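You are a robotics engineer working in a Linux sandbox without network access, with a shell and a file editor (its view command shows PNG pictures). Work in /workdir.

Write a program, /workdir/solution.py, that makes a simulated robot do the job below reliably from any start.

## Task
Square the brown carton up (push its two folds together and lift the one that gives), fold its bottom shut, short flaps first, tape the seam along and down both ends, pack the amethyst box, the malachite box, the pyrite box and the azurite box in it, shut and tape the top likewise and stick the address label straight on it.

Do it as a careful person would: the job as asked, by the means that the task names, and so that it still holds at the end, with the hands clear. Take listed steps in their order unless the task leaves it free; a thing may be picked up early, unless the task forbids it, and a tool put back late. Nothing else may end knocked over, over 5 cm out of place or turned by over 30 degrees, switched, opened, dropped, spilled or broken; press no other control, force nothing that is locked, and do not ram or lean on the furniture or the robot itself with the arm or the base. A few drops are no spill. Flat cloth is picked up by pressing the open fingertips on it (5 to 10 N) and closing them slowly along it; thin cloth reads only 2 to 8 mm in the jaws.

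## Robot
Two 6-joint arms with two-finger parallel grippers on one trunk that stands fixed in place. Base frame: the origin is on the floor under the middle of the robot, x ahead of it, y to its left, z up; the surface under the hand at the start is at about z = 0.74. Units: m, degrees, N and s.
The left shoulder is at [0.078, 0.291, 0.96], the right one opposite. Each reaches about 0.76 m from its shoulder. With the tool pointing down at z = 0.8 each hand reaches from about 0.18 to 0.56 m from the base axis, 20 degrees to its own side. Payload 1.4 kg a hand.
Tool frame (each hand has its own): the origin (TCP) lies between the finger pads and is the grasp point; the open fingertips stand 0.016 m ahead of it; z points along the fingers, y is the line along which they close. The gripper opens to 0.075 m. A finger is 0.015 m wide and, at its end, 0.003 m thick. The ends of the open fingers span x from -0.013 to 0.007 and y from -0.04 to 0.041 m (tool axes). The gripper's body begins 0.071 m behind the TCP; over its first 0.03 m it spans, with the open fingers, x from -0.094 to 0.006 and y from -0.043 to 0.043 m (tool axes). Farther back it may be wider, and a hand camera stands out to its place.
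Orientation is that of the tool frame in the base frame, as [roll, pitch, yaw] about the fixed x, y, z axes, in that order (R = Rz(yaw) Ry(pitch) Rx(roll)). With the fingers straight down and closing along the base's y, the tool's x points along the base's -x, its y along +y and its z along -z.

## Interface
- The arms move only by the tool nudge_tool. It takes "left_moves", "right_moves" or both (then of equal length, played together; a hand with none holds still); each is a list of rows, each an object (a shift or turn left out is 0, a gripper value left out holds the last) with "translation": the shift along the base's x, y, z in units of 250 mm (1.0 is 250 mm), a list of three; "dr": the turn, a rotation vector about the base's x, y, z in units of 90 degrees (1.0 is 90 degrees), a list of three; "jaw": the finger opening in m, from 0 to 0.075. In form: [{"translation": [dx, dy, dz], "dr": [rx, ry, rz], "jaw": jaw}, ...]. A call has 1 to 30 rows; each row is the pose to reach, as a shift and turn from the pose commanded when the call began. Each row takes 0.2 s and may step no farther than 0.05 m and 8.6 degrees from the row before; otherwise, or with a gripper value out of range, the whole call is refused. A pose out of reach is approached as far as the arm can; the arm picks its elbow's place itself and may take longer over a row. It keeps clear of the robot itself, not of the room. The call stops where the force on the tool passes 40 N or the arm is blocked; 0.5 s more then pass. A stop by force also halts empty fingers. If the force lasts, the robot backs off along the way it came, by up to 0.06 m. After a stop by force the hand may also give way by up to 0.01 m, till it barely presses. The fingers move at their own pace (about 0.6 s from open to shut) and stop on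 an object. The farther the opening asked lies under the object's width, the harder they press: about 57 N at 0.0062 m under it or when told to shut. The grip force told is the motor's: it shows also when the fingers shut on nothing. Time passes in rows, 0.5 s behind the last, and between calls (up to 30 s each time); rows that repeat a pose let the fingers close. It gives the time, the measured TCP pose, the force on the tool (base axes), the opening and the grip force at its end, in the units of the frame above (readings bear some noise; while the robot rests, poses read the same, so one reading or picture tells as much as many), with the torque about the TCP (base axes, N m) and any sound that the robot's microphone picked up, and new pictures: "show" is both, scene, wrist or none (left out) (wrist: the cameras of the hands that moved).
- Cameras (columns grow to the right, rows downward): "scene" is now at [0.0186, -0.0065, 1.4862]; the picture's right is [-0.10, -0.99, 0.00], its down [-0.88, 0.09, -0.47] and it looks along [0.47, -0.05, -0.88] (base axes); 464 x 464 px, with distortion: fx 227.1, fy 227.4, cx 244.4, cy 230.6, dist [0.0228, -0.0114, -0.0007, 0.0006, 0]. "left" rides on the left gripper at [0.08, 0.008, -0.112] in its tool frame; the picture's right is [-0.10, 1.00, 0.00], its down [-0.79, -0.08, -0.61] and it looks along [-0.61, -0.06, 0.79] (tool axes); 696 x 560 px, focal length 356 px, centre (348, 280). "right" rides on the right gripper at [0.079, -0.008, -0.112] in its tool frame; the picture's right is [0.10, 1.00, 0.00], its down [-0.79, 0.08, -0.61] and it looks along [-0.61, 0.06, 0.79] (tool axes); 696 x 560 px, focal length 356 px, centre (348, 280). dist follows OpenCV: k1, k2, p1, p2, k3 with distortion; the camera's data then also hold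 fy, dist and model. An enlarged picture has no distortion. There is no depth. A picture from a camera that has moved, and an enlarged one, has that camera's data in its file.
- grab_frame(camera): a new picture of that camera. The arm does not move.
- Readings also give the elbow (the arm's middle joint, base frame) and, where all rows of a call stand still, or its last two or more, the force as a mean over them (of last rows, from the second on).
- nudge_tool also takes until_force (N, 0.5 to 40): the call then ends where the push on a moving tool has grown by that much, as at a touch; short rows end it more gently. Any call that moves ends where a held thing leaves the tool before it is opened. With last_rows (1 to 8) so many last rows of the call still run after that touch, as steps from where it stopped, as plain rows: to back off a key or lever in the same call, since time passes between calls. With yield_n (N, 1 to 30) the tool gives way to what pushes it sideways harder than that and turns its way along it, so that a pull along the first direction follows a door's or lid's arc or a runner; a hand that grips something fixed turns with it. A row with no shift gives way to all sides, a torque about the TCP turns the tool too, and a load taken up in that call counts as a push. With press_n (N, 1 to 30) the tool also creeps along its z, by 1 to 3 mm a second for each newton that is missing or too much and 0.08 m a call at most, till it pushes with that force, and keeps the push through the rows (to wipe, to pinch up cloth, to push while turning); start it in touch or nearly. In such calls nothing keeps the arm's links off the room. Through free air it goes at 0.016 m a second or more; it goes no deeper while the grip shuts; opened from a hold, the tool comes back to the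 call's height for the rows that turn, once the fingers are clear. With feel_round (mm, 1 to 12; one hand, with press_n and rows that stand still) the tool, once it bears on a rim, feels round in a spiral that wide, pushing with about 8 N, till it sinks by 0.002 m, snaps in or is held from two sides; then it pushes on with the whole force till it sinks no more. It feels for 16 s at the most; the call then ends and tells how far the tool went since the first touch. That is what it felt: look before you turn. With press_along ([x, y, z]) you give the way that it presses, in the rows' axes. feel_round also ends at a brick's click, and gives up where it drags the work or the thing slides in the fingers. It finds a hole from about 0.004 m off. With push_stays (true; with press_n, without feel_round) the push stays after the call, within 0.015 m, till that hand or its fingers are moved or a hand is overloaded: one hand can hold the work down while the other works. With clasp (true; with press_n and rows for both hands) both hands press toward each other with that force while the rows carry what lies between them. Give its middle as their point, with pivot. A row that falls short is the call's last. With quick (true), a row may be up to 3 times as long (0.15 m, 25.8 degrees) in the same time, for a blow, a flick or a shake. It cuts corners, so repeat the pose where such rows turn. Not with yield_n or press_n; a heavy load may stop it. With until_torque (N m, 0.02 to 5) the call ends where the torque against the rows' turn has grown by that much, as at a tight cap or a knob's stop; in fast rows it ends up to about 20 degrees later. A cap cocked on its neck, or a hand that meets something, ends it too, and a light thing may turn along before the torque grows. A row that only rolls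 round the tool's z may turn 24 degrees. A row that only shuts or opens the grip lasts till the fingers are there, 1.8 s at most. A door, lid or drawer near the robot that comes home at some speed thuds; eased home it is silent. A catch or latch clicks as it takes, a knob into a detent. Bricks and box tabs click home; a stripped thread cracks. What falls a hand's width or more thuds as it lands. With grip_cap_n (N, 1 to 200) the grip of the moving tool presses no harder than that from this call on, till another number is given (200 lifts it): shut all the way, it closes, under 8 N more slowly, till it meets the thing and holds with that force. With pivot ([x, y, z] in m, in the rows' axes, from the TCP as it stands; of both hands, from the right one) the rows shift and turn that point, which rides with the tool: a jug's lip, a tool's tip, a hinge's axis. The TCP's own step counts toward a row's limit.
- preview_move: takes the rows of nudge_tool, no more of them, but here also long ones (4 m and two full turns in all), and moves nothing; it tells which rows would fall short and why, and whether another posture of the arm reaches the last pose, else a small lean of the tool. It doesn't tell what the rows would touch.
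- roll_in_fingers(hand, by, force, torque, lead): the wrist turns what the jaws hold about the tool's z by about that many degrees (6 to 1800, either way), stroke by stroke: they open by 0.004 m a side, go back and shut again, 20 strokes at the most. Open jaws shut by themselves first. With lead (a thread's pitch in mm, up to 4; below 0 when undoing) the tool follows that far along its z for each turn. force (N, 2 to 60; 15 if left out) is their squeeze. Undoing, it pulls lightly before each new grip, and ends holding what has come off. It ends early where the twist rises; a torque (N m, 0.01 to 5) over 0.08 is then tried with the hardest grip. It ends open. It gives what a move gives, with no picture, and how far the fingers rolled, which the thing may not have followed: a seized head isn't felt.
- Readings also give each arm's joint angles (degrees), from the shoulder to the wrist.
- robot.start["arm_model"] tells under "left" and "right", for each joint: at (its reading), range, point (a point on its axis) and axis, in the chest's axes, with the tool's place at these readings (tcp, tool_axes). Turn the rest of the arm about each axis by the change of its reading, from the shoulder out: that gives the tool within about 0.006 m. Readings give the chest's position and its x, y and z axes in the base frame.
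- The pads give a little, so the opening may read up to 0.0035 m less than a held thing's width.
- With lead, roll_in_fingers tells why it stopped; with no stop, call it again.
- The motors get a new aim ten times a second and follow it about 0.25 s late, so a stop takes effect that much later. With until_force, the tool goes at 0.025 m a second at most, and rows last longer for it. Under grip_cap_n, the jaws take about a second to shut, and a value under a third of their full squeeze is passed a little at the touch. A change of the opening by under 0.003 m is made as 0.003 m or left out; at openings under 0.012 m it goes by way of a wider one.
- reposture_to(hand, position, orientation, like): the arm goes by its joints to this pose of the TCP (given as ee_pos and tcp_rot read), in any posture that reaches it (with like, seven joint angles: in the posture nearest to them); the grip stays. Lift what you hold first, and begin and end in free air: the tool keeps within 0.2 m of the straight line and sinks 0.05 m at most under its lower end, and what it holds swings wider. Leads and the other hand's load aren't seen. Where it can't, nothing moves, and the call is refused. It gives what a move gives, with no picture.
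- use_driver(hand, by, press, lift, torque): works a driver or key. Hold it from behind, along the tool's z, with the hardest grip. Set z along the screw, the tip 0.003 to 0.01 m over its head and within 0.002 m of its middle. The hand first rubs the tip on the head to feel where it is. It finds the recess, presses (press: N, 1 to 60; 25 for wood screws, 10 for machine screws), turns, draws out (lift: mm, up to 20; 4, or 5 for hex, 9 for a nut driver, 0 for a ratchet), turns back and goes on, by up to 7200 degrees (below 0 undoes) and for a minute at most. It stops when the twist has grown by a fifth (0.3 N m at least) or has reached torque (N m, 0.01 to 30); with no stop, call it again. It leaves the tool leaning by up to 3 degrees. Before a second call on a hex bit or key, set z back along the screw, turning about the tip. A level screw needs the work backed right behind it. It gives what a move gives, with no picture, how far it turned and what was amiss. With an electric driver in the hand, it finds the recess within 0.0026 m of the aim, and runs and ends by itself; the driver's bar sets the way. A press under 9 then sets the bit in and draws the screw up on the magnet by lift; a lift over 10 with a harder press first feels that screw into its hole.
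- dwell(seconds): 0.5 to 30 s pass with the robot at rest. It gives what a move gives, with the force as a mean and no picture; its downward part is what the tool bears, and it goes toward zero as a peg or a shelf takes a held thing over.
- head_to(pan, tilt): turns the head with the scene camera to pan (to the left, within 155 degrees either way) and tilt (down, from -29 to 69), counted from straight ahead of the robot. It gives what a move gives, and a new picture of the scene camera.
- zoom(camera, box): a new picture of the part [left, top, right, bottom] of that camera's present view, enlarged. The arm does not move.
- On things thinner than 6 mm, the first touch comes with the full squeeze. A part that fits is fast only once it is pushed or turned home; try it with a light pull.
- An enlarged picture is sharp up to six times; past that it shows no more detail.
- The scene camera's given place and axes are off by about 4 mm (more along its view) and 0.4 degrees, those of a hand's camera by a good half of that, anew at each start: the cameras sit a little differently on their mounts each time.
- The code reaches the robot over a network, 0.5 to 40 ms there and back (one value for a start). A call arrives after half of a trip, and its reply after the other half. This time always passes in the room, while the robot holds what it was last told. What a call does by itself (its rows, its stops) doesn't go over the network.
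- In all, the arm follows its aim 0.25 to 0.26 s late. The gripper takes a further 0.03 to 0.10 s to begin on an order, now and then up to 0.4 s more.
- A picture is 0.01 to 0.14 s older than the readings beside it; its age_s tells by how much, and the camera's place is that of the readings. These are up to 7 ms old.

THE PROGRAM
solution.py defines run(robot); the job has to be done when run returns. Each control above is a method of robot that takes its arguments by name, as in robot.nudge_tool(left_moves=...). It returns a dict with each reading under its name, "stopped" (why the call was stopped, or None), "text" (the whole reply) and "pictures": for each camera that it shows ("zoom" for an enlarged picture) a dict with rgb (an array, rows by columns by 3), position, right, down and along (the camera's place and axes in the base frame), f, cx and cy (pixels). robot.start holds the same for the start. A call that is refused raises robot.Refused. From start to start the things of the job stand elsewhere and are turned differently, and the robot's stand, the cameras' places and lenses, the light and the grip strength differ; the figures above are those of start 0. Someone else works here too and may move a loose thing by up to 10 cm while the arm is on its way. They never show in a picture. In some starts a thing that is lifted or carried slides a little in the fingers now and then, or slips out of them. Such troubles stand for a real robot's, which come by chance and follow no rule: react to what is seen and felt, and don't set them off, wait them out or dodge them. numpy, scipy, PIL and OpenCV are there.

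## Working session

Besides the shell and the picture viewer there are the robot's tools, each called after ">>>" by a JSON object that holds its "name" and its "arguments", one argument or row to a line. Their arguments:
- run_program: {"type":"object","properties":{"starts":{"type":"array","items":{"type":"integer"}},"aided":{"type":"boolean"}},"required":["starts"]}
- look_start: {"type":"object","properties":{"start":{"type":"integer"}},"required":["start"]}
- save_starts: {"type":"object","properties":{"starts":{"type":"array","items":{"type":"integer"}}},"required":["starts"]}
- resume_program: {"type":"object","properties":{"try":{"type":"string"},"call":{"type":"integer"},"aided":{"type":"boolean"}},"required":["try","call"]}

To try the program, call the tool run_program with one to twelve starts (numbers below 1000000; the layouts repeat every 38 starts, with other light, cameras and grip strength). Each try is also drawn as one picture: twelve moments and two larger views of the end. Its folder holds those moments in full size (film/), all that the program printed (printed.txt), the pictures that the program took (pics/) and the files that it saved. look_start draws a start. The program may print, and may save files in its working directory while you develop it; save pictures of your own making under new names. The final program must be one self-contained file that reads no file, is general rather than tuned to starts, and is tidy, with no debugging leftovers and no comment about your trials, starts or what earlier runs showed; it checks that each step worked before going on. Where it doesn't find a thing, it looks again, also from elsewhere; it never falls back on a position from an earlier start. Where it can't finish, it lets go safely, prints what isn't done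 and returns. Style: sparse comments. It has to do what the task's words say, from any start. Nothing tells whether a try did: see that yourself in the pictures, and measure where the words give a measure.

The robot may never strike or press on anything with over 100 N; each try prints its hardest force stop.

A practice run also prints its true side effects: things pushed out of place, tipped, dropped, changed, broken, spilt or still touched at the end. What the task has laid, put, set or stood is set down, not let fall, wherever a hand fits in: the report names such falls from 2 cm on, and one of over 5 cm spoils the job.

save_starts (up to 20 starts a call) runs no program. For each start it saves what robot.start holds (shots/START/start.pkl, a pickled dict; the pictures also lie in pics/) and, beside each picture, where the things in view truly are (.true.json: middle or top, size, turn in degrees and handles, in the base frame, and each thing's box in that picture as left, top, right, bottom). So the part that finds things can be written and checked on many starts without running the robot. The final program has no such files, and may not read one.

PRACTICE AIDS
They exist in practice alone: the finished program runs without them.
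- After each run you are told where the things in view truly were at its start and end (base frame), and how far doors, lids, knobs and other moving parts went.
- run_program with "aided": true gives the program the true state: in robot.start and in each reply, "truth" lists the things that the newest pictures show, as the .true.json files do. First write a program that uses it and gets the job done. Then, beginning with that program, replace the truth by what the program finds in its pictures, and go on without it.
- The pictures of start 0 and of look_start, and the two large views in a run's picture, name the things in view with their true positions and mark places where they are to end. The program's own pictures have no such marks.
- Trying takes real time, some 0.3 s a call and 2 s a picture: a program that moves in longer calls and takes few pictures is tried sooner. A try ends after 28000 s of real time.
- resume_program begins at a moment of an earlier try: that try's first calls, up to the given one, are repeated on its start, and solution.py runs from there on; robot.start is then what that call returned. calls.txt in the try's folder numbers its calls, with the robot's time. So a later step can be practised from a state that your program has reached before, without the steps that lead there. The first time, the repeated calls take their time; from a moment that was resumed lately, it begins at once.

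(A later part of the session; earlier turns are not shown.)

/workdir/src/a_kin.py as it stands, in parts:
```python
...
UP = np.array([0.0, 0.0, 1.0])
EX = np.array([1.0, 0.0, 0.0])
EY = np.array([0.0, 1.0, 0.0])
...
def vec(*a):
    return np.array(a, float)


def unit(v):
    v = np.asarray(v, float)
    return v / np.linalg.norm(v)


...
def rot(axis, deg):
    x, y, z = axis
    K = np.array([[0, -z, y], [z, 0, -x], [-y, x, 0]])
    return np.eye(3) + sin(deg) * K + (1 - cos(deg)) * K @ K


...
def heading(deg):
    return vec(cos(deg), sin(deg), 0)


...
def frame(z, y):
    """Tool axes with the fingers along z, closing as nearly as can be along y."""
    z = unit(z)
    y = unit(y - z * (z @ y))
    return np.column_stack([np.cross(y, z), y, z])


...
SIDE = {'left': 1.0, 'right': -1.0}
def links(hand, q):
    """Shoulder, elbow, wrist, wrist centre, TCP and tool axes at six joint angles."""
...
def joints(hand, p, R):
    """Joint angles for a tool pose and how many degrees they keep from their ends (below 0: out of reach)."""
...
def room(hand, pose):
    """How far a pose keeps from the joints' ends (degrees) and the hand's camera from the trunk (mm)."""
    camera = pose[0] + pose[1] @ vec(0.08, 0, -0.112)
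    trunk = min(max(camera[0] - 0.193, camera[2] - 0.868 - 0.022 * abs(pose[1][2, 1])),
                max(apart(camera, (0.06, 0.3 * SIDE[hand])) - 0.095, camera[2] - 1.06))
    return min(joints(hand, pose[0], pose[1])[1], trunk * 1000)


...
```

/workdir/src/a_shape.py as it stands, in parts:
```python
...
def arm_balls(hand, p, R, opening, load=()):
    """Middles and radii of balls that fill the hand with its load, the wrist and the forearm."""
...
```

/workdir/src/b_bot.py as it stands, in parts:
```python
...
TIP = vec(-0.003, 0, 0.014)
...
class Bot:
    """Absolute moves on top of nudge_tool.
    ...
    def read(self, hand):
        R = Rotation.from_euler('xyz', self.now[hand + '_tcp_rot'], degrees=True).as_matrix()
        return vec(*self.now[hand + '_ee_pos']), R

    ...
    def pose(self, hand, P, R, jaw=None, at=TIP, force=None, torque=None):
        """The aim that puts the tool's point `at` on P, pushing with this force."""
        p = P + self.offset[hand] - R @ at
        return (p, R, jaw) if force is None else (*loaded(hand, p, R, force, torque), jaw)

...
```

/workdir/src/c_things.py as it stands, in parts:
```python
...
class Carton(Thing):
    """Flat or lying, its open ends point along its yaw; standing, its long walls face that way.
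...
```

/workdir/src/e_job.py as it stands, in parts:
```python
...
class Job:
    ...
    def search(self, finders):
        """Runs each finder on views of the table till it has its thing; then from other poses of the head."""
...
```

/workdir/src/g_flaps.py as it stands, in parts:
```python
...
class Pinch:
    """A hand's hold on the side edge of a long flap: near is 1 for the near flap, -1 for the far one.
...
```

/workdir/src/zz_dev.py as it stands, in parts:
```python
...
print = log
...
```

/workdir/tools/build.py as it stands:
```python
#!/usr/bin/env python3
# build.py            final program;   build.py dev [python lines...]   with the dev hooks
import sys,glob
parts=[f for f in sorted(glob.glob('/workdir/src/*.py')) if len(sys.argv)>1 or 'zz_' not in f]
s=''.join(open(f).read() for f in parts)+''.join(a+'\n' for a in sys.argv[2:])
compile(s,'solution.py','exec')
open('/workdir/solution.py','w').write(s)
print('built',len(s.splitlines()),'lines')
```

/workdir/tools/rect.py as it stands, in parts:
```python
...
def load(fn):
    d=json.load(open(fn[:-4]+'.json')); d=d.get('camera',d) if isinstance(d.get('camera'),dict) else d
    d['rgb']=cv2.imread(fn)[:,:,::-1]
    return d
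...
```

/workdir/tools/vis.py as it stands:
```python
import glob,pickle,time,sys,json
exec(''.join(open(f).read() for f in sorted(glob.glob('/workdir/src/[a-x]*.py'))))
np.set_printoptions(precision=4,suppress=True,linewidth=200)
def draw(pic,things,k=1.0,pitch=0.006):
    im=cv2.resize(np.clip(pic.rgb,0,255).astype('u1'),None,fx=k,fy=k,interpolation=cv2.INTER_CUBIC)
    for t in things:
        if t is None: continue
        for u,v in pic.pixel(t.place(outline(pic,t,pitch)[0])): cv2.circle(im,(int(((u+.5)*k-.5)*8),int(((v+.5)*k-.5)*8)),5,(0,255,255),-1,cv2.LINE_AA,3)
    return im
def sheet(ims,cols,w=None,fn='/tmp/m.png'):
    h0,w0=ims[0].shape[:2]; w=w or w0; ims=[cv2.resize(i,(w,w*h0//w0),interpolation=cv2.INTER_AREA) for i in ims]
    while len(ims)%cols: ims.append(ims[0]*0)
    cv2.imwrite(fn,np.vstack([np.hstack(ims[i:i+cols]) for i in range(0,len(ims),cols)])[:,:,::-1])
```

```bash
cd /workdir && python3 tools/build.py dev; python3 - <<'E'
import pickle,glob
o=pickle.load(open(glob.glob('runs/094_start0/probe.pkl')[0],'rb'))
for h,j,p,t in o[:8]: print(h,j,len(p),t[:420],'\n')
E
```

```text
built 2234 lines
left 0.0 26 left hand would fall short: row 1, 2, 3, 4, 5, 6, 7, 8, 9, 10, 11, 12, 13, 14, 15, 16, 17, 18, 19, 20, 21, 22, 23, 24, 25, 26 (row 1: the arm would meet the robot's body; short by 0.493 m and 111.0 degrees; no clear posture reaches the last pose from here) 

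right 0.075 26 right hand would fall short: row 1, 2, 3, 4, 5, 6, 7, 8, 9, 10, 11, 12, 13, 14, 15, 16, 17, 18, 19, 20, 21, 22, 23, 24, 25, 26 (row 1: the arm would meet the robot's body; short by 0.411 m and 80.0 degrees; no clear posture reaches the last pose from here; it does with the tool turned by [-14.0, 19.0, -18.0] degrees about the base axes) 

left 0.0 26 every row is in reach 

right 0.0 26 every row is in reach 

left 0.0 26 left hand would fall short: row 1, 2, 3, 4, 5, 6, 7, 8, 9, 10, 11, 12, 13, 14, 15, 16, 17, 18, 19, 20, 21, 22, 23, 24, 25, 26 (row 1: joint 6 at its end (1 is at the shoulder); short by 0.176 m and 64.0 degrees; no clear posture reaches the last pose from here; it does with the tool turned by [-7.0, 1.0, -13.0] degrees about the base axes) 

right 0.075 21 right hand would fall short: row 1, 2, 3, 4, 5, 6, 7, 8, 9, 10, 11, 12, 13, 14, 15, 16, 17, 18, 19, 20, 21 (row 1: the arm would meet the robot's body; short by 0.361 m and 46.0 degrees; no clear posture reaches the last pose from here) 

left 0.0 26 left hand would fall short: row 18, 19, 20, 21, 22, 23, 24, 25, 26 (row 18: the arm would meet the robot's body; short by 0.005 m and 0.0 degrees; no clear posture reaches the last pose from here) 

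right 0.0 26 right hand would fall short: row 20, 21, 22, 23, 24, 25, 26 (row 20: the arm would meet the robot's body; short by 0.007 m and 0.0 degrees; no clear posture reaches the last pose from here) 
```

```bash
cd /workdir && cat > /tmp/q.py <<'E'
import sys; sys.argv=sys.argv[:1]
exec(open('/workdir/tools/vis.py').read())
o=pickle.load(open('/workdir/runs/094_start0/probe.pkl','rb'))
free,edge=[],[]
for h,j,P,t in o:
    if 'every row' in t: free.append((h,j,P[-1])); continue
    m=re.search(r"\(row (\d+): ([^;]*); short by ([\d.]+) m and ([\d.]+)",t)
    if not m or int(m[1])==1: continue
    k=int(m[1])-1
    if 'body' in m[2] and float(m[3])<0.016: edge.append((h,j,(P[k][0]+EX*float(m[3]),P[k][1])))
    else: free.append((h,j,P[k-1]))
print(len(free),len(edge)); pickle.dump((free,edge),open('/tmp/fe.pkl','wb'))
def pts(h,j,P):
    m,r=arm_balls(h,*P,j); m=m*vec(1,SIDE[h],1); return m,r
rows=[]
for h,j,P in edge:
    m,r=pts(h,j,P); cam=(P[0]+P[1]@vec(0.08,0,-0.112))*vec(1,SIDE[h],1); wc=links(h,joints(h,*P)[0])[3]*vec(1,SIDE[h],1)
    rows.append((round(room(h,P)),h[0],np.round(cam,3),np.round(wc,3),np.round((P[0]+P[1]@vec(-0.09,0,-0.085))*vec(1,SIDE[h],1),3)))
for r in sorted(rows,key=lambda r:r[0])[::4]: print(*r)
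print(np.percentile([room(h,P) for h,j,P in free],[0,5,25,50]))
E
python3 /tmp/q.py
```

```text
139 195
-39 r [0.11  0.326 0.904] [0.149 0.282 1.026] [0.206 0.215 0.995]
-27 l [0.105 0.249 0.9  ] [0.14  0.26  1.031] [0.142 0.169 1.048]
-22 r [0.132 0.291 0.918] [0.11  0.218 1.029] [0.182 0.159 1.016]
-17 l [0.135 0.279 0.928] [0.135 0.147 0.953] [0.224 0.132 0.93 ]
-15 r [0.14  0.289 0.935] [0.141 0.189 1.026] [0.226 0.157 1.003]
-14 l [0.179 0.302 0.849] [0.209 0.17  0.854] [0.28  0.174 0.794]
-13 r [0.137 0.274 1.013] [0.262 0.267 1.067] [0.276 0.177 1.046]
-12 l [0.179 0.315 0.872] [0.295 0.383 0.86 ] [0.333 0.328 0.795]
-10 r [0.183 0.315 0.87 ] [0.23  0.437 0.835] [0.31  0.406 0.797]
-9 l [0.146 0.299 0.937] [0.186 0.428 0.949] [0.264 0.419 0.898]
-8 l [0.185 0.372 0.853] [0.198 0.36  0.987] [0.272 0.303 0.984]
-8 r [0.185 0.131 0.849] [0.281 0.177 0.765] [0.275 0.107 0.705]
-7 l [0.139 0.261 0.953] [0.245 0.342 0.932] [0.301 0.276 0.897]
-6 r [0.187 0.238 0.813] [0.261 0.125 0.812] [0.334 0.162 0.766]
-5 l [0.188 0.237 0.828] [0.233 0.175 0.94 ] [0.323 0.182 0.919]
-5 r [0.137 0.253 0.952] [0.262 0.297 0.974] [0.305 0.222 0.939]
-4 l [0.117 0.229 0.961] [0.184 0.246 1.077] [0.222 0.161 1.08 ]
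-4 r [0.148 0.278 0.975] [0.196 0.404 0.991] [0.281 0.386 0.958]
-3 l [0.19  0.232 0.862] [0.252 0.334 0.798] [0.311 0.28  0.749]
-1 l [0.192 0.267 0.801] [0.306 0.24  0.869] [0.302 0.148 0.857]
-1 l [0.14  0.321 1.059] [0.213 0.209 1.076] [0.214 0.185 0.986]
0 l [0.14  0.353 0.913] [0.24  0.438 0.881] [0.278 0.383 0.815]
6 r [0.114 0.157 1.006] [0.13  0.291 1.018] [0.198 0.298 0.954]
7 l [0.122 0.381 0.982] [0.1   0.286 1.076] [0.167 0.228 1.048]
7 r [0.207 0.284 0.896] [0.166 0.155 0.889] [0.237 0.125 0.837]
8 l [0.219 0.292 1.025] [0.14  0.193 0.977] [0.188 0.18  0.898]
10 l [0.306 0.284 0.976] [0.229 0.345 0.883] [0.214 0.269 0.831]
11 r [0.171 0.17  0.975] [0.251 0.233 0.886] [0.266 0.159 0.833]
13 l [0.15  0.204 0.962] [0.145 0.32  1.032] [0.184 0.373 0.965]
14 l [0.145 0.076 1.129] [0.033 0.008 1.095] [ 0.059 -0.011  1.007]
15 r [0.17  0.387 0.961] [0.218 0.313 1.063] [0.219 0.231 1.017]
16 r [0.103 0.168 0.885] [0.217 0.189 0.955] [0.27  0.208 0.88 ]
17 l [0.21  0.26  0.799] [0.334 0.206 0.809] [0.309 0.12  0.783]
19 r [0.184 0.214 0.987] [0.27  0.11  0.975] [0.241 0.083 0.89 ]
19 r [0.202 0.33  0.891] [0.198 0.407 0.779] [0.228 0.34  0.721]
21 r [0.231 0.194 0.811] [0.241 0.159 0.941] [0.233 0.067 0.927]
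21 l [0.169 0.176 1.077] [0.15  0.309 1.063] [0.178 0.313 0.974]
23 r [0.156 0.395 0.915] [0.22  0.319 1.007] [0.251 0.255 0.947]
24 r [0.287 0.271 0.841] [0.281 0.394 0.786] [0.209 0.375 0.729]
25 r [0.136 0.205 0.934] [0.253 0.271 0.942] [0.282 0.251 0.855]
26 r [0.233 0.354 0.893] [0.24  0.255 0.985] [0.226 0.185 0.925]
27 l [0.169 0.204 0.896] [0.291 0.258 0.876] [0.286 0.26  0.783]
27 l [0.22  0.228 0.808] [0.312 0.161 0.882] [0.291 0.077 0.849]
28 r [0.215 0.148 0.909] [0.266 0.268 0.873] [0.259 0.255 0.781]
29 r [0.272 0.34  0.94 ] [0.23  0.221 0.989] [0.198 0.188 0.908]
32 l [0.257 0.13  0.941] [0.154 0.043 0.94 ] [ 0.186 -0.009  0.869]
36 l [0.251 0.184 0.93 ] [0.309 0.301 0.894] [0.275 0.302 0.807]
39 r [0.301 0.157 0.985] [0.201 0.074 0.946] [0.202 0.1   0.857]
43 r [0.173 0.182 0.964] [0.155 0.049 0.98 ] [0.206 0.023 0.907]
[-37.9749  -8.1773   4.2581  13.2843]
```

```bash
cd /workdir && cat > /tmp/q.py <<'E'
import sys; sys.argv=sys.argv[:1]
exec(open('/workdir/tools/vis.py').read())
from scipy.optimize import least_squares
free,edge=pickle.load(open('/tmp/fe.pkl','rb'))
T=np.array([(0.08,0,-0.112),(-0.08,0.03,-0.085),(-0.08,-0.03,-0.085),(-0.044,0,-0.166)])
def pts(h,j,P):
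    s,e,w,c=links(h,joints(h,*P)[0])[:4]
    across = unit(np.cross(UP, c - vec(0.06, 0.3 * SIDE[h], 0))); front = np.cross(unit(c - w), across)
    return np.vstack([P[0]+T@P[1].T,c+front*0.055,w])*vec(1,SIDE[h],1)
E_=np.array([pts(*k) for k in edge]); F_=np.array([pts(*k) for k in free])
def parts(x,M):
    r=np.array([0.022,x[0],x[0],x[1],x[2],x[3]])
    X,Y,Z=M[...,0],M[...,1],M[...,2]
    def box(a,b): return np.hypot(np.maximum(a,0),np.maximum(b,0))+np.minimum(np.maximum(a,b),0)
    return np.stack([box(X-x[4],Z-x[5]),np.hypot(X-x[6],Y)-x[7],box(np.hypot(X-0.06,Y-0.3)-x[8],Z-x[9]),box(X-x[10],Z-x[11])],-1)-r[:,None]
def res(x): return np.r_[parts(x,E_).min((1,2)),np.minimum(parts(x,F_).min((1,2)),0),(x-x0)*0.05]
best=None
for t in range(30):
    x0=np.array([0.02,0.035,0.035,0.04,0.17,0.846,0.0,0.04,0.07,1.03,0.05,0.92]); 
    r=least_squares(res,x0+np.random.default_rng(t).normal(0,0.012,12)*(t>0),loss='soft_l1',f_scale=0.003)
    if best is None or r.cost<best.cost: best=r
x=best.x; print(np.round(x,3),best.cost); D=parts(x,E_); m=D.min((1,2))
print(np.round(np.percentile(m,[0,5,25,50,75,90,95,100])*1000), np.round(np.percentile(parts(x,F_).min((1,2)),[0,5,10])*1000))
from collections import Counter
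for k,n in sorted(Counter(divmod(int(d.argmin()),4) for d in D).items()):
    mm=[d.min()*1000 for d in D if divmod(int(d.argmin()),4)==k]; print(k,n,np.round(np.percentile(mm,[10,50,90])))
# the poses that fell short in the run
R=rot(EY,25)@frame(heading(-45),UP); print(np.round(parts(x,pts('left',0,(vec(0.237,-0.036,0.893)+vec(-0.013,0,0)-R@TIP,R)))*1000))
E
python3 /tmp/q.py; grep -E "offsets|cam" runs/093_start25/log.txt runs/093_start0/log.txt | cut -c1-150; awk '/^== 5/,/TROUBLE/' runs/093_start0/log.txt | cut -c1-150;  awk '$1>=193 && $1<212' runs/093_start0/moves.txt | cut -c1-130
```

```text
[ 0.029  0.015  0.03   0.024  0.166  0.879  0.187 -0.008  0.063  1.031  0.033  0.952] 0.005872684587692581
[-50. -19.  -5.   1.   9.  26.  32.  80.] [-28. -10.  -6.]
(0, 0) 41 [-9.  0. 31.]
(0, 1) 2 [ 4. 21. 39.]
(0, 2) 61 [-14.   1.  12.]
(1, 0) 28 [-13.   2.  28.]
(1, 2) 8 [-4.  1. 32.]
(2, 0) 28 [-15.  -1.  28.]
(2, 1) 4 [-5.  5. 16.]
(2, 2) 6 [-20.   5.  28.]
(2, 3) 1 [26. 26. 26.]
(3, 0) 4 [-2. 10. 18.]
(3, 2) 7 [-10.  -3.   6.]
(4, 1) 2 [-8. -2.  4.]
(5, 0) 2 [4. 6. 8.]
(5, 2) 1 [24. 24. 24.]
[[ 19.  98. 148. 141.]
 [ 65.  44. 235.  64.]
 [ 10.  69. 231.  36.]
 [ 65. 113. 160.  34.]
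 [102.  89. 166.  47.]
 [ 83. 155.  83.  30.]]
runs/093_start25/log.txt:  cam [-14 1] flat [395 -157] 0 False spot [370 -70] edge 0.22 gun [429 -457] 11
runs/093_start25/log.txt:  offsets [-14 4 0] [-16 6 0]
runs/093_start0/log.txt:  cam [-5 -1] flat [372 -192] 8 False spot [340 -130] edge 0.21 gun [534 -539] 5
runs/093_start0/log.txt:  offsets [-3 -7 0] [-4 -0 0]
== 5 fold_long_flaps t=193.1
  199 see hover<take_by_ends<straigh bo[340 -128] y1 s-1 sc0.45 err[1 3] C[334 -131 859] y-88 t90 W90 B101/99/0/-1 T0/?/?/1
  207 see straighten<fold_long_flaps bo[340 -130] y-18 s0 sc0.44 err[1 2] C[333 -132 859] y-108 t90 W90 B101/99/0/-1 T0/-0/?/?
   pinch 1.1 [(-1.0, 30, -1), (1.0, 5, 1)]
  TROUBLE: a move fell short
193 travel<travel<park<fold_short_ l[147 494 931] e[-0 1 1] w75 r[150 -485 931] e[3 0 1] w75   y-88 t90 W? B?/99/0/? T?/-0/1/? 
199 travel<travel<hover<take_by_en l[336 12 889] e[0 2 1] w11 r[351 -264 890] e[-1 0 2] w11  C[334 -131 859] y-88 t90 W90 B101/99/
200 take_by_ends<straighten<fold_l l[338 4 863] e[2 -0 4] w0 r[350 -261 859] e[0 -1 1] w0  C[334 -131 859] y-88 t90 W90 B101/99/0/
201 settle<take_by_ends<straighten l[335 5 858] e[-1 0 -0] w0  C[334 -131 859] y-88 t90 W90 B101/99/0/-1 T0/?/1/? 
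203 take_by_ends<straighten<fold_l l[333 -17 857] e[-5 12 -12] w0 r[349 -237 860] e[3 -8 -3] w0  C[334 -130 859] y-88 t90 W90 B101
205 straighten<fold_long_flaps l[370 -25 855] e[-1 11 -9] w0 r[310 -237 859] e[-2 -7 -5] w0  C[333 -132 860] y-108 t90 W90 B101/99
206 let_go<straighten<fold_long_fl l[382 -1 851] e[-3 -1 -7] w0 r[299 -263 857] e[-2 -2 -1] w0  C[333 -132 859] y-108 t90 W90 B101
207 let_go<straighten<fold_long_fl l[386 10 880] e[-2 1 -8] w0 r[297 -273 886] e[-0 -2 -3] w0  C[333 -132 859] y-108 t90 W90 B101/
```

```bash
cd /workdir && cat > /tmp/q.py <<'E'
import sys; sys.argv=sys.argv[:1]
exec(open('/workdir/tools/vis.py').read())
from scipy.optimize import least_squares
free,edge=pickle.load(open('/tmp/fe.pkl','rb'))
def box(a,b): return np.hypot(np.maximum(a,0),np.maximum(b,0))+np.minimum(np.maximum(a,b),0)
for mode in ('open','jaw'):
    def pts(h,j,P): m,r=arm_balls(h,*P,0.075 if mode=='open' else j); return np.column_stack([m*vec(1,SIDE[h],1),r])[:-7]
    E_=np.array([pts(*k) for k in edge]); F_=np.array([pts(*k) for k in free])
    def parts(x,M):
        X,Y,Z,r=(M[...,i] for i in range(4))
        return np.stack([box(X-x[0],Z-x[1]),np.hypot(X-x[2],Y)-x[3],box(np.hypot(X-0.06,Y-0.3)-x[4],Z-x[5])],-1)-r[...,None]
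    x0=np.array([0.17,0.85,0.0,0.04,0.07,1.03])
    def res(x): return np.r_[parts(x,E_).min((1,2)),3*np.minimum(parts(x,F_).min((1,2)),0),(x-x0)*0.05]
    x=least_squares(res,x0,loss='cauchy',f_scale=0.003).x; D=parts(x,E_); print(mode,np.round(x,3),'free',np.round(np.percentile(parts(x,F_).min((1,2)),[0,5,10])*1000))
    from collections import Counter
    for k,n in sorted(Counter(divmod(int(d.argmin()),3)[::-1] for d in D).items()):
        mm=[d.min()*1000 for d in D if divmod(int(d.argmin()),3)[::-1]==k]
        if n>2: print('  ',k,n,np.round(np.percentile(mm,[0,25,50,75,100])))
    R=rot(EY,25)@frame(heading(-45),UP); d=parts(x,pts('left',0.075,(vec(0.237,-0.036,0.893)+vec(-0.013,0,0)-R@TIP,R))); print(np.round(d.min(0)*1000),d.argmin(0))
    c=Carton(vec(0.34,-0.13,0),-18,'bottom up'); job=type('B',(),{'pose':Bot.pose,'offset':{'right':vec(-0.004,0,0)}})()
    for a in ((0,0.05,None,10),(0,0,None,10)):
        p=Pinch('right',1,5,1).pose(job,c,*a); d=parts(x,pts('right',0.04,p[:2])); print(np.round(d.min(0)*1000),d.argmin(0),np.round(joints('right',*p[:2])[0]),round(room('right',p)),np.round(p[0],3))
E
python3 /tmp/q.py; awk '$1>=207 && $1<252' runs/093_start0/moves.txt | cut -c1-100 | head -20
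```

```text
open [ 0.165  0.854 -0.019  0.017  0.063  0.985] free [-13.  -4.   2.]
   (0, 0) 22 [-13.  -2.   1.   2.   8.]
   (0, 5) 4 [-4. -3. -1. 10. 40.]
   (0, 7) 10 [-21. -10.  -1.   4.   5.]
   (0, 11) 11 [-11.  -8.  -6.  -1.   3.]
   (0, 13) 12 [-18.  -4.  -1.   4.  18.]
   (0, 16) 4 [-36.  -9.   2.   6.  15.]
   (0, 17) 11 [-43.  -3.   0.   2.   6.]
   (0, 20) 5 [ 5.  6.  9. 10. 13.]
   (0, 21) 10 [-11.  -6.  -4.  -1.   8.]
   (0, 22) 3 [-8. -7. -5. -4. -3.]
   (0, 23) 9 [-26.  -7.   2.   4.   9.]
   (0, 26) 5 [ 2. 11. 12. 14. 17.]
   (2, 0) 51 [-28.  -4.   3.   6.  14.]
   (2, 4) 3 [-3. -3. -2. -1.  0.]
   (2, 11) 5 [-8. -7.  0.  1. 10.]
   (2, 14) 3 [-4. -2. -1.  1.  3.]
   (2, 21) 6 [-4. -0.  2.  8. 10.]
   (2, 23) 5 [-6. -1. -0.  2.  2.]
[-8. 52. 84.] [11 27 28]
[-13. 286.   3.] [27  7 13] [-45.  29. 147.  83.  29.  19.] 5 [ 0.224 -0.249  0.965]
[  6. 264.  32.] [27  7 13] [-27.  22. 153.  68.  11.  37.] 9 [ 0.239 -0.201  0.961]
jaw [ 0.166  0.854 -0.006  0.003  0.064  0.987] free [-12.  -1.   2.]
   (0, 0) 23 [-14.  -2.  -0.   1.   7.]
   (0, 5) 4 [-5. -4. -2.  9. 39.]
   (0, 7) 10 [-22.   2.   8.  20.  26.]
   (0, 11) 8 [-12.  -7.   0.  13.  27.]
   (0, 13) 10 [-9. -4. -2. 11. 24.]
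   (0, 14) 3 [14. 14. 15. 18. 22.]
   (0, 16) 6 [-37.  -1.   2.  11.  16.]
   (0, 17) 10 [-16.  -2.   4.  14.  31.]
   (0, 21) 9 [-12.  -7.  -3.  23.  24.]
   (0, 23) 7 [-10.   2.   3.   9.  17.]
   (0, 26) 10 [-12.   6.  12.  16.  21.]
   (2, 0) 54 [-30.  -5.   1.   5.  15.]
   (2, 4) 3 [-5. -5. -4. -3. -2.]
   (2, 11) 4 [-10.  -4.  -1.   2.   9.]
   (2, 21) 6 [-6. -1.  5.  8. 16.]
   (2, 26) 4 [10. 11. 12. 18. 28.]
[-8. 53. 82.] [11 27 28]
[-14. 305.  17.] [27  7 16] [-45.  29. 147.  83.  29.  19.] 5 [ 0.224 -0.249  0.965]
[  5. 283.  35.] [27  7 16] [-27.  22. 153.  68.  11.  37.] 9 [ 0.239 -0.201  0.961]
207 let_go<straighten<fold_long_fl l[386 10 880] e[-2 1 -8] w0 r[297 -273 886] e[-0 -2 -3] w0  C[333
212 travel<travel<hover<fold_long_ l[439 -32 979] e[-3 -2 -2] w40 r[225 -229 956] e[-5 7 -5] w40  C[
213 draw_back<try_to<let_go_safely l[436 -33 976] e[-3 -1 -9] w40  C[333 -132 859] y-108 t90 W90 B10
215 draw_back<try_to<let_go_safely l[444 10 1002] e[-4 -0 -7] w40  C[333 -132 859] y-108 t90 W90 B10
216 draw_back<try_to<let_go_safely r[219 -225 954] e[-6 4 -5] w40  C[333 -132 859] y-108 t90 W90 B10
217 travel<travel<park<try_to<let_ l[457 163 988] e[310 -319 55] w40 r[210 -250 941] e[64 221 6] w40
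218 settle<try_to<let_go_safely<re l[439 182 984] e[293 -300 51] w40 r[211 -252 941] e[65 220 6] w40
219 travel<travel<park<look_round< l[439 182 984] e[293 -300 51] w40 r[211 -252 941] e[65 219 6] w40
222 travel<travel<hover<fold_long_ l[506 169 987] e[57 196 6] w40 r[213 -257 968] e[-17 -19 11] w40 
226 draw_back<try_to<let_go_safely l[569 369 1003] e[57 197 8] w40  C[333 -132 859] y-108 t90 W? B10
229 draw_back<try_to<let_go_safely r[194 -284 980] e[-21 -23 10] w40  C[333 -132 859] y-108 t90 W? B
232 travel<travel<park<try_to<let_ l[214 690 941] e[61 200 8] w40 r[127 -507 947] e[-24 -20 13] w40 
234 settle<try_to<let_go_safely<re l[144 492 933] e[-3 -1 2] w40 r[148 -483 929] e[1 2 -2] w40  C[33
236 travel<travel<park<look_round< l[144 492 933] e[-3 -1 2] w40 r[148 -483 928] e[0 2 -3] w40  C[33
242 travel<travel<hover<fold_long_ l[440 -30 980] e[-2 -0 -2] w40 r[231 -246 956] e[-0 -9 -4] w40  C
243 draw_back<try_to<let_go_safely l[439 -29 979] e[-1 0 -5] w40  C[333 -132 859] y-108 t90 W90 B101
244 draw_back<try_to<let_go_safely l[446 10 1007] e[-3 -3 -2] w40  C[333 -132 859] y-108 t90 W90 B10
245 draw_back<try_to<let_go_safely r[229 -252 956] e[-2 -6 -4] w40  C[333 -132 859] y-108 t90 W90 B1
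250 travel<travel<park<try_to<let_ l[144 490 931] e[-3 -3 0] w40 r[147 -492 930] e[-1 -7 -2] w40  C[
250 settle<try_to<let_go_safely<re l[145 494 931] e[-1 1 -0] w40 r[146 -484 929] e[-1 2 -2] w40  C[3
```

```bash
cd /workdir && wc -l src/*.py && cat src/a_kin.py src/a_shape.py
```

```text
   157 src/a_kin.py
    41 src/a_shape.py
   169 src/b_bot.py
   145 src/c_things.py
   337 src/d_eye.py
   180 src/e_job.py
   349 src/f_open.py
   111 src/g_flaps.py
   208 src/h_boxes.py
   219 src/i_tape.py
   136 src/j_label.py
    84 src/z_run.py
    98 src/zz_dev.py
  2234 total
"""Erects a carton, tapes its bottom, packs four boxes, tapes its top and labels it."""
import itertools
import re
from dataclasses import dataclass, replace

import cv2
import numpy as np
from scipy.spatial.transform import Rotation

TABLE = 0.74
UP = np.array([0.0, 0.0, 1.0])
EX = np.array([1.0, 0.0, 0.0])
EY = np.array([0.0, 1.0, 0.0])


# ---------------------------------------------------------------- geometry

def vec(*a):
    return np.array(a, float)


def unit(v):
    v = np.asarray(v, float)
    return v / np.linalg.norm(v)


def cos(deg):
    return np.cos(np.radians(deg))


def sin(deg):
    return np.sin(np.radians(deg))


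def rot(axis, deg):
    x, y, z = axis
    K = np.array([[0, -z, y], [z, 0, -x], [-y, x, 0]])
    return np.eye(3) + sin(deg) * K + (1 - cos(deg)) * K @ K


def rotvec(R):
    return Rotation.from_matrix(R).as_rotvec()


def from_rotvec(v):
    return Rotation.from_rotvec(v).as_matrix()


def angle_of(R):
    return np.degrees(np.linalg.norm(rotvec(R)))


def wrap(deg, period=360.0):
    return (deg + period / 2) % period - period / 2


def heading(deg):
    return vec(cos(deg), sin(deg), 0)


def level(p, z=0.0):
    return vec(p[0], p[1], z)


def apart(p, q):
    return np.hypot(p[0] - q[0], p[1] - q[1])


def yaw_of(v):
    return np.degrees(np.arctan2(v[1], v[0]))


def frame(z, y):
    """Tool axes with the fingers along z, closing as nearly as can be along y."""
    z = unit(z)
    y = unit(y - z * (z @ y))
    return np.column_stack([np.cross(y, z), y, z])


def down(yaw=0.0, lean=0.0, side=0.0):
    """Fingers down, turned by yaw; lean swings the tips ahead, side swings them to the left."""
    return rot(UP, yaw) @ rot(EX, side) @ rot(EY, -lean) @ np.diag([-1.0, 1.0, -1.0])


# -------------------------------------------------------------- kinematics

UPPER, FORE, FORE_BEND, WRIST, TOOL_Z, TOOL_X = 0.264, 0.2522, 13.76, 0.0741, 0.1662, 0.044
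LIMITS = np.array([[-148, 173], [-88, 118], [2, 175], [-88, 88], [2, 178], [-118, 118]], float)
SIDE = {'left': 1.0, 'right': -1.0}


def links(hand, q):
    """Shoulder, elbow, wrist, wrist centre, TCP and tool axes at six joint angles."""
    s = SIDE[hand]
    A = rot(UP, -s * q[0])
    shoulder = vec(0.06, 0.3 * s, 0.96) + A @ vec(0.02, 0, 0)
    elbow = shoulder + A @ rot(EY, q[1]) @ UP * UPPER
    wrist = elbow + A @ rot(EY, q[1] + q[2] - FORE_BEND) @ UP * FORE
    B = A @ rot(EY, q[1] + q[2] + q[3])
    centre = wrist + B @ UP * WRIST
    R = B @ rot(EX, -s * (q[4] - 90)) @ rot(UP, -s * q[5])
    return shoulder, elbow, wrist, centre, centre + R @ vec(TOOL_X, 0, TOOL_Z), R


def joints(hand, p, R):
    """Joint angles for a tool pose and how many degrees they keep from their ends (below 0: out of reach)."""
    s = SIDE[hand]
    w = p - R @ vec(TOOL_X, 0, TOOL_Z) - vec(0.06, 0.3 * s, 0.96)
    az = np.arctan2(w[1], w[0])
    c, n = np.cos(az), np.sin(az)
    M = np.array([[c, n, 0], [-n, c, 0], [0, 0, 1]]) @ R
    pitch = np.arctan2(M[0, 2], M[2, 2])
    if pitch < -np.pi / 2:
        pitch += 2 * np.pi
    swing = np.arcsin(np.clip(M[1, 2], -1, 1))
    roll = np.arctan2(M[1, 0], M[1, 1])
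    r = np.hypot(w[0], w[1]) - 0.02 - WRIST * np.sin(pitch)
    h = w[2] - WRIST * np.cos(pitch)
    d = np.hypot(r, h)
    bend = np.arccos(np.clip((d * d - UPPER ** 2 - FORE ** 2) / (2 * UPPER * FORE), -1, 1))
    q1 = np.degrees(np.arctan2(r, h) - np.arctan2(FORE * np.sin(bend), UPPER + FORE * np.cos(bend)))
    q2 = np.degrees(bend) + FORE_BEND
    q = vec(-s * np.degrees(az), q1, q2, np.degrees(pitch) - q1 - q2, 90 + s * np.degrees(swing), -s * np.degrees(roll))
    return q, min((q - LIMITS[:, 0]).min(), (LIMITS[:, 1] - q).min(), (UPPER + FORE - 0.004 - d) * 1000)


def room(hand, pose):
    """How far a pose keeps from the joints' ends (degrees) and the hand's camera from the trunk (mm)."""
    camera = pose[0] + pose[1] @ vec(0.08, 0, -0.112)
    trunk = min(max(camera[0] - 0.193, camera[2] - 0.868 - 0.022 * abs(pose[1][2, 1])),
                max(apart(camera, (0.06, 0.3 * SIDE[hand])) - 0.095, camera[2] - 1.06))
    return min(joints(hand, pose[0], pose[1])[1], trunk * 1000)


def least_room(*goals):
    return min(room(hand, pose) for goal in goals for hand, pose in goal.items())


def jacobian(hand, q):
    """Shift and turn of the tool for each radian of each joint."""
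    p, R = links(hand, q)[4:]
    cols = []
    for k in range(6):
        p1, R1 = links(hand, q + 0.01 * np.eye(6)[k])[4:]
        cols.append(np.r_[p1 - p, rotvec(R1 @ R.T)] / np.radians(0.01))
    return np.array(cols).T


STIFFNESS = vec(80, 80, 80, 10, 10, 10)


def loaded(hand, p, R, force, torque=None):
    """The aim at which the soft joints hold the pose while the tool gives this force (at the fingertips if no torque)."""
    q = joints(hand, p, R)[0]
    if torque is None:
        torque = np.cross(R @ vec(0, 0, 0.012), force)
    return links(hand, q + np.degrees(jacobian(hand, q).T @ np.r_[force, torque] / STIFFNESS))[4:]


# --------------------------------------------------------------- clearance

def hand_balls(opening):
    """Balls (x, y, z, radius) in tool axes that fill the gripper and its camera."""
    balls = [(0.08, 0, -0.112, 0.022), (0.045, 0, -0.122, 0.01), (0.01, 0, -0.135, 0.01),
             (-0.044, 0, -0.105, 0.032), (-0.044, 0, -0.14, 0.032), (-0.044, 0, -0.17, 0.034),
             (-0.08, 0, -0.092, 0.016)]
    for s in (-1, 1):
        y = opening / 2
        balls += [(-0.003, s * (y + 0.002), 0.01, 0.006), (-0.006, s * (y + 0.004), -0.006, 0.009),
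                  (-0.006, s * (y + 0.009), -0.028, 0.011), (-0.024, s * (y + 0.009), -0.032, 0.011),
                  (-0.008, s * (y + 0.022), -0.053, 0.014), (-0.034, s * (y + 0.02), -0.056, 0.015),
                  (-0.06, s * (y + 0.02), -0.064, 0.014),
                  (-0.008, s * 0.034, -0.08, 0.013), (-0.044, s * 0.034, -0.08, 0.013), (-0.08, s * 0.034, -0.08, 0.013)]
    return np.array(balls)


def arm_balls(hand, p, R, opening, load=()):
    """Middles and radii of balls that fill the hand with its load, the wrist and the forearm."""
    _, elbow, wrist, centre = links(hand, joints(hand, p, R)[0])[:4]
    across = unit(np.cross(UP, centre - vec(0.06, 0.3 * SIDE[hand], 0)))
    front = np.cross(unit(centre - wrist), across)
    balls = np.vstack([hand_balls(opening), *load])
    more = [centre + front * 0.055, wrist + front * 0.04] + [wrist + (elbow - wrist) * t for t in np.linspace(0, 1, 7)]
    return np.vstack([p + balls[:, :3] @ R.T, more]), np.r_[balls[:, 3], [0.043] * len(more)]


def block(centre, size, yaw):
    return np.asarray(centre, float), np.asarray(size, float) / 2, rot(UP, yaw)


def gap(middles, radii, blocks):
    """Least distance of the balls from the blocks; below 0 where they overlap."""
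    least = np.inf
    for centre, half, R in blocks:
        d = np.abs((middles - centre) @ R) - half
        d = np.linalg.norm(np.maximum(d, 0), axis=1) + np.minimum(d.max(axis=1), 0)
        least = min(least, (d - radii).min())
    return least
```

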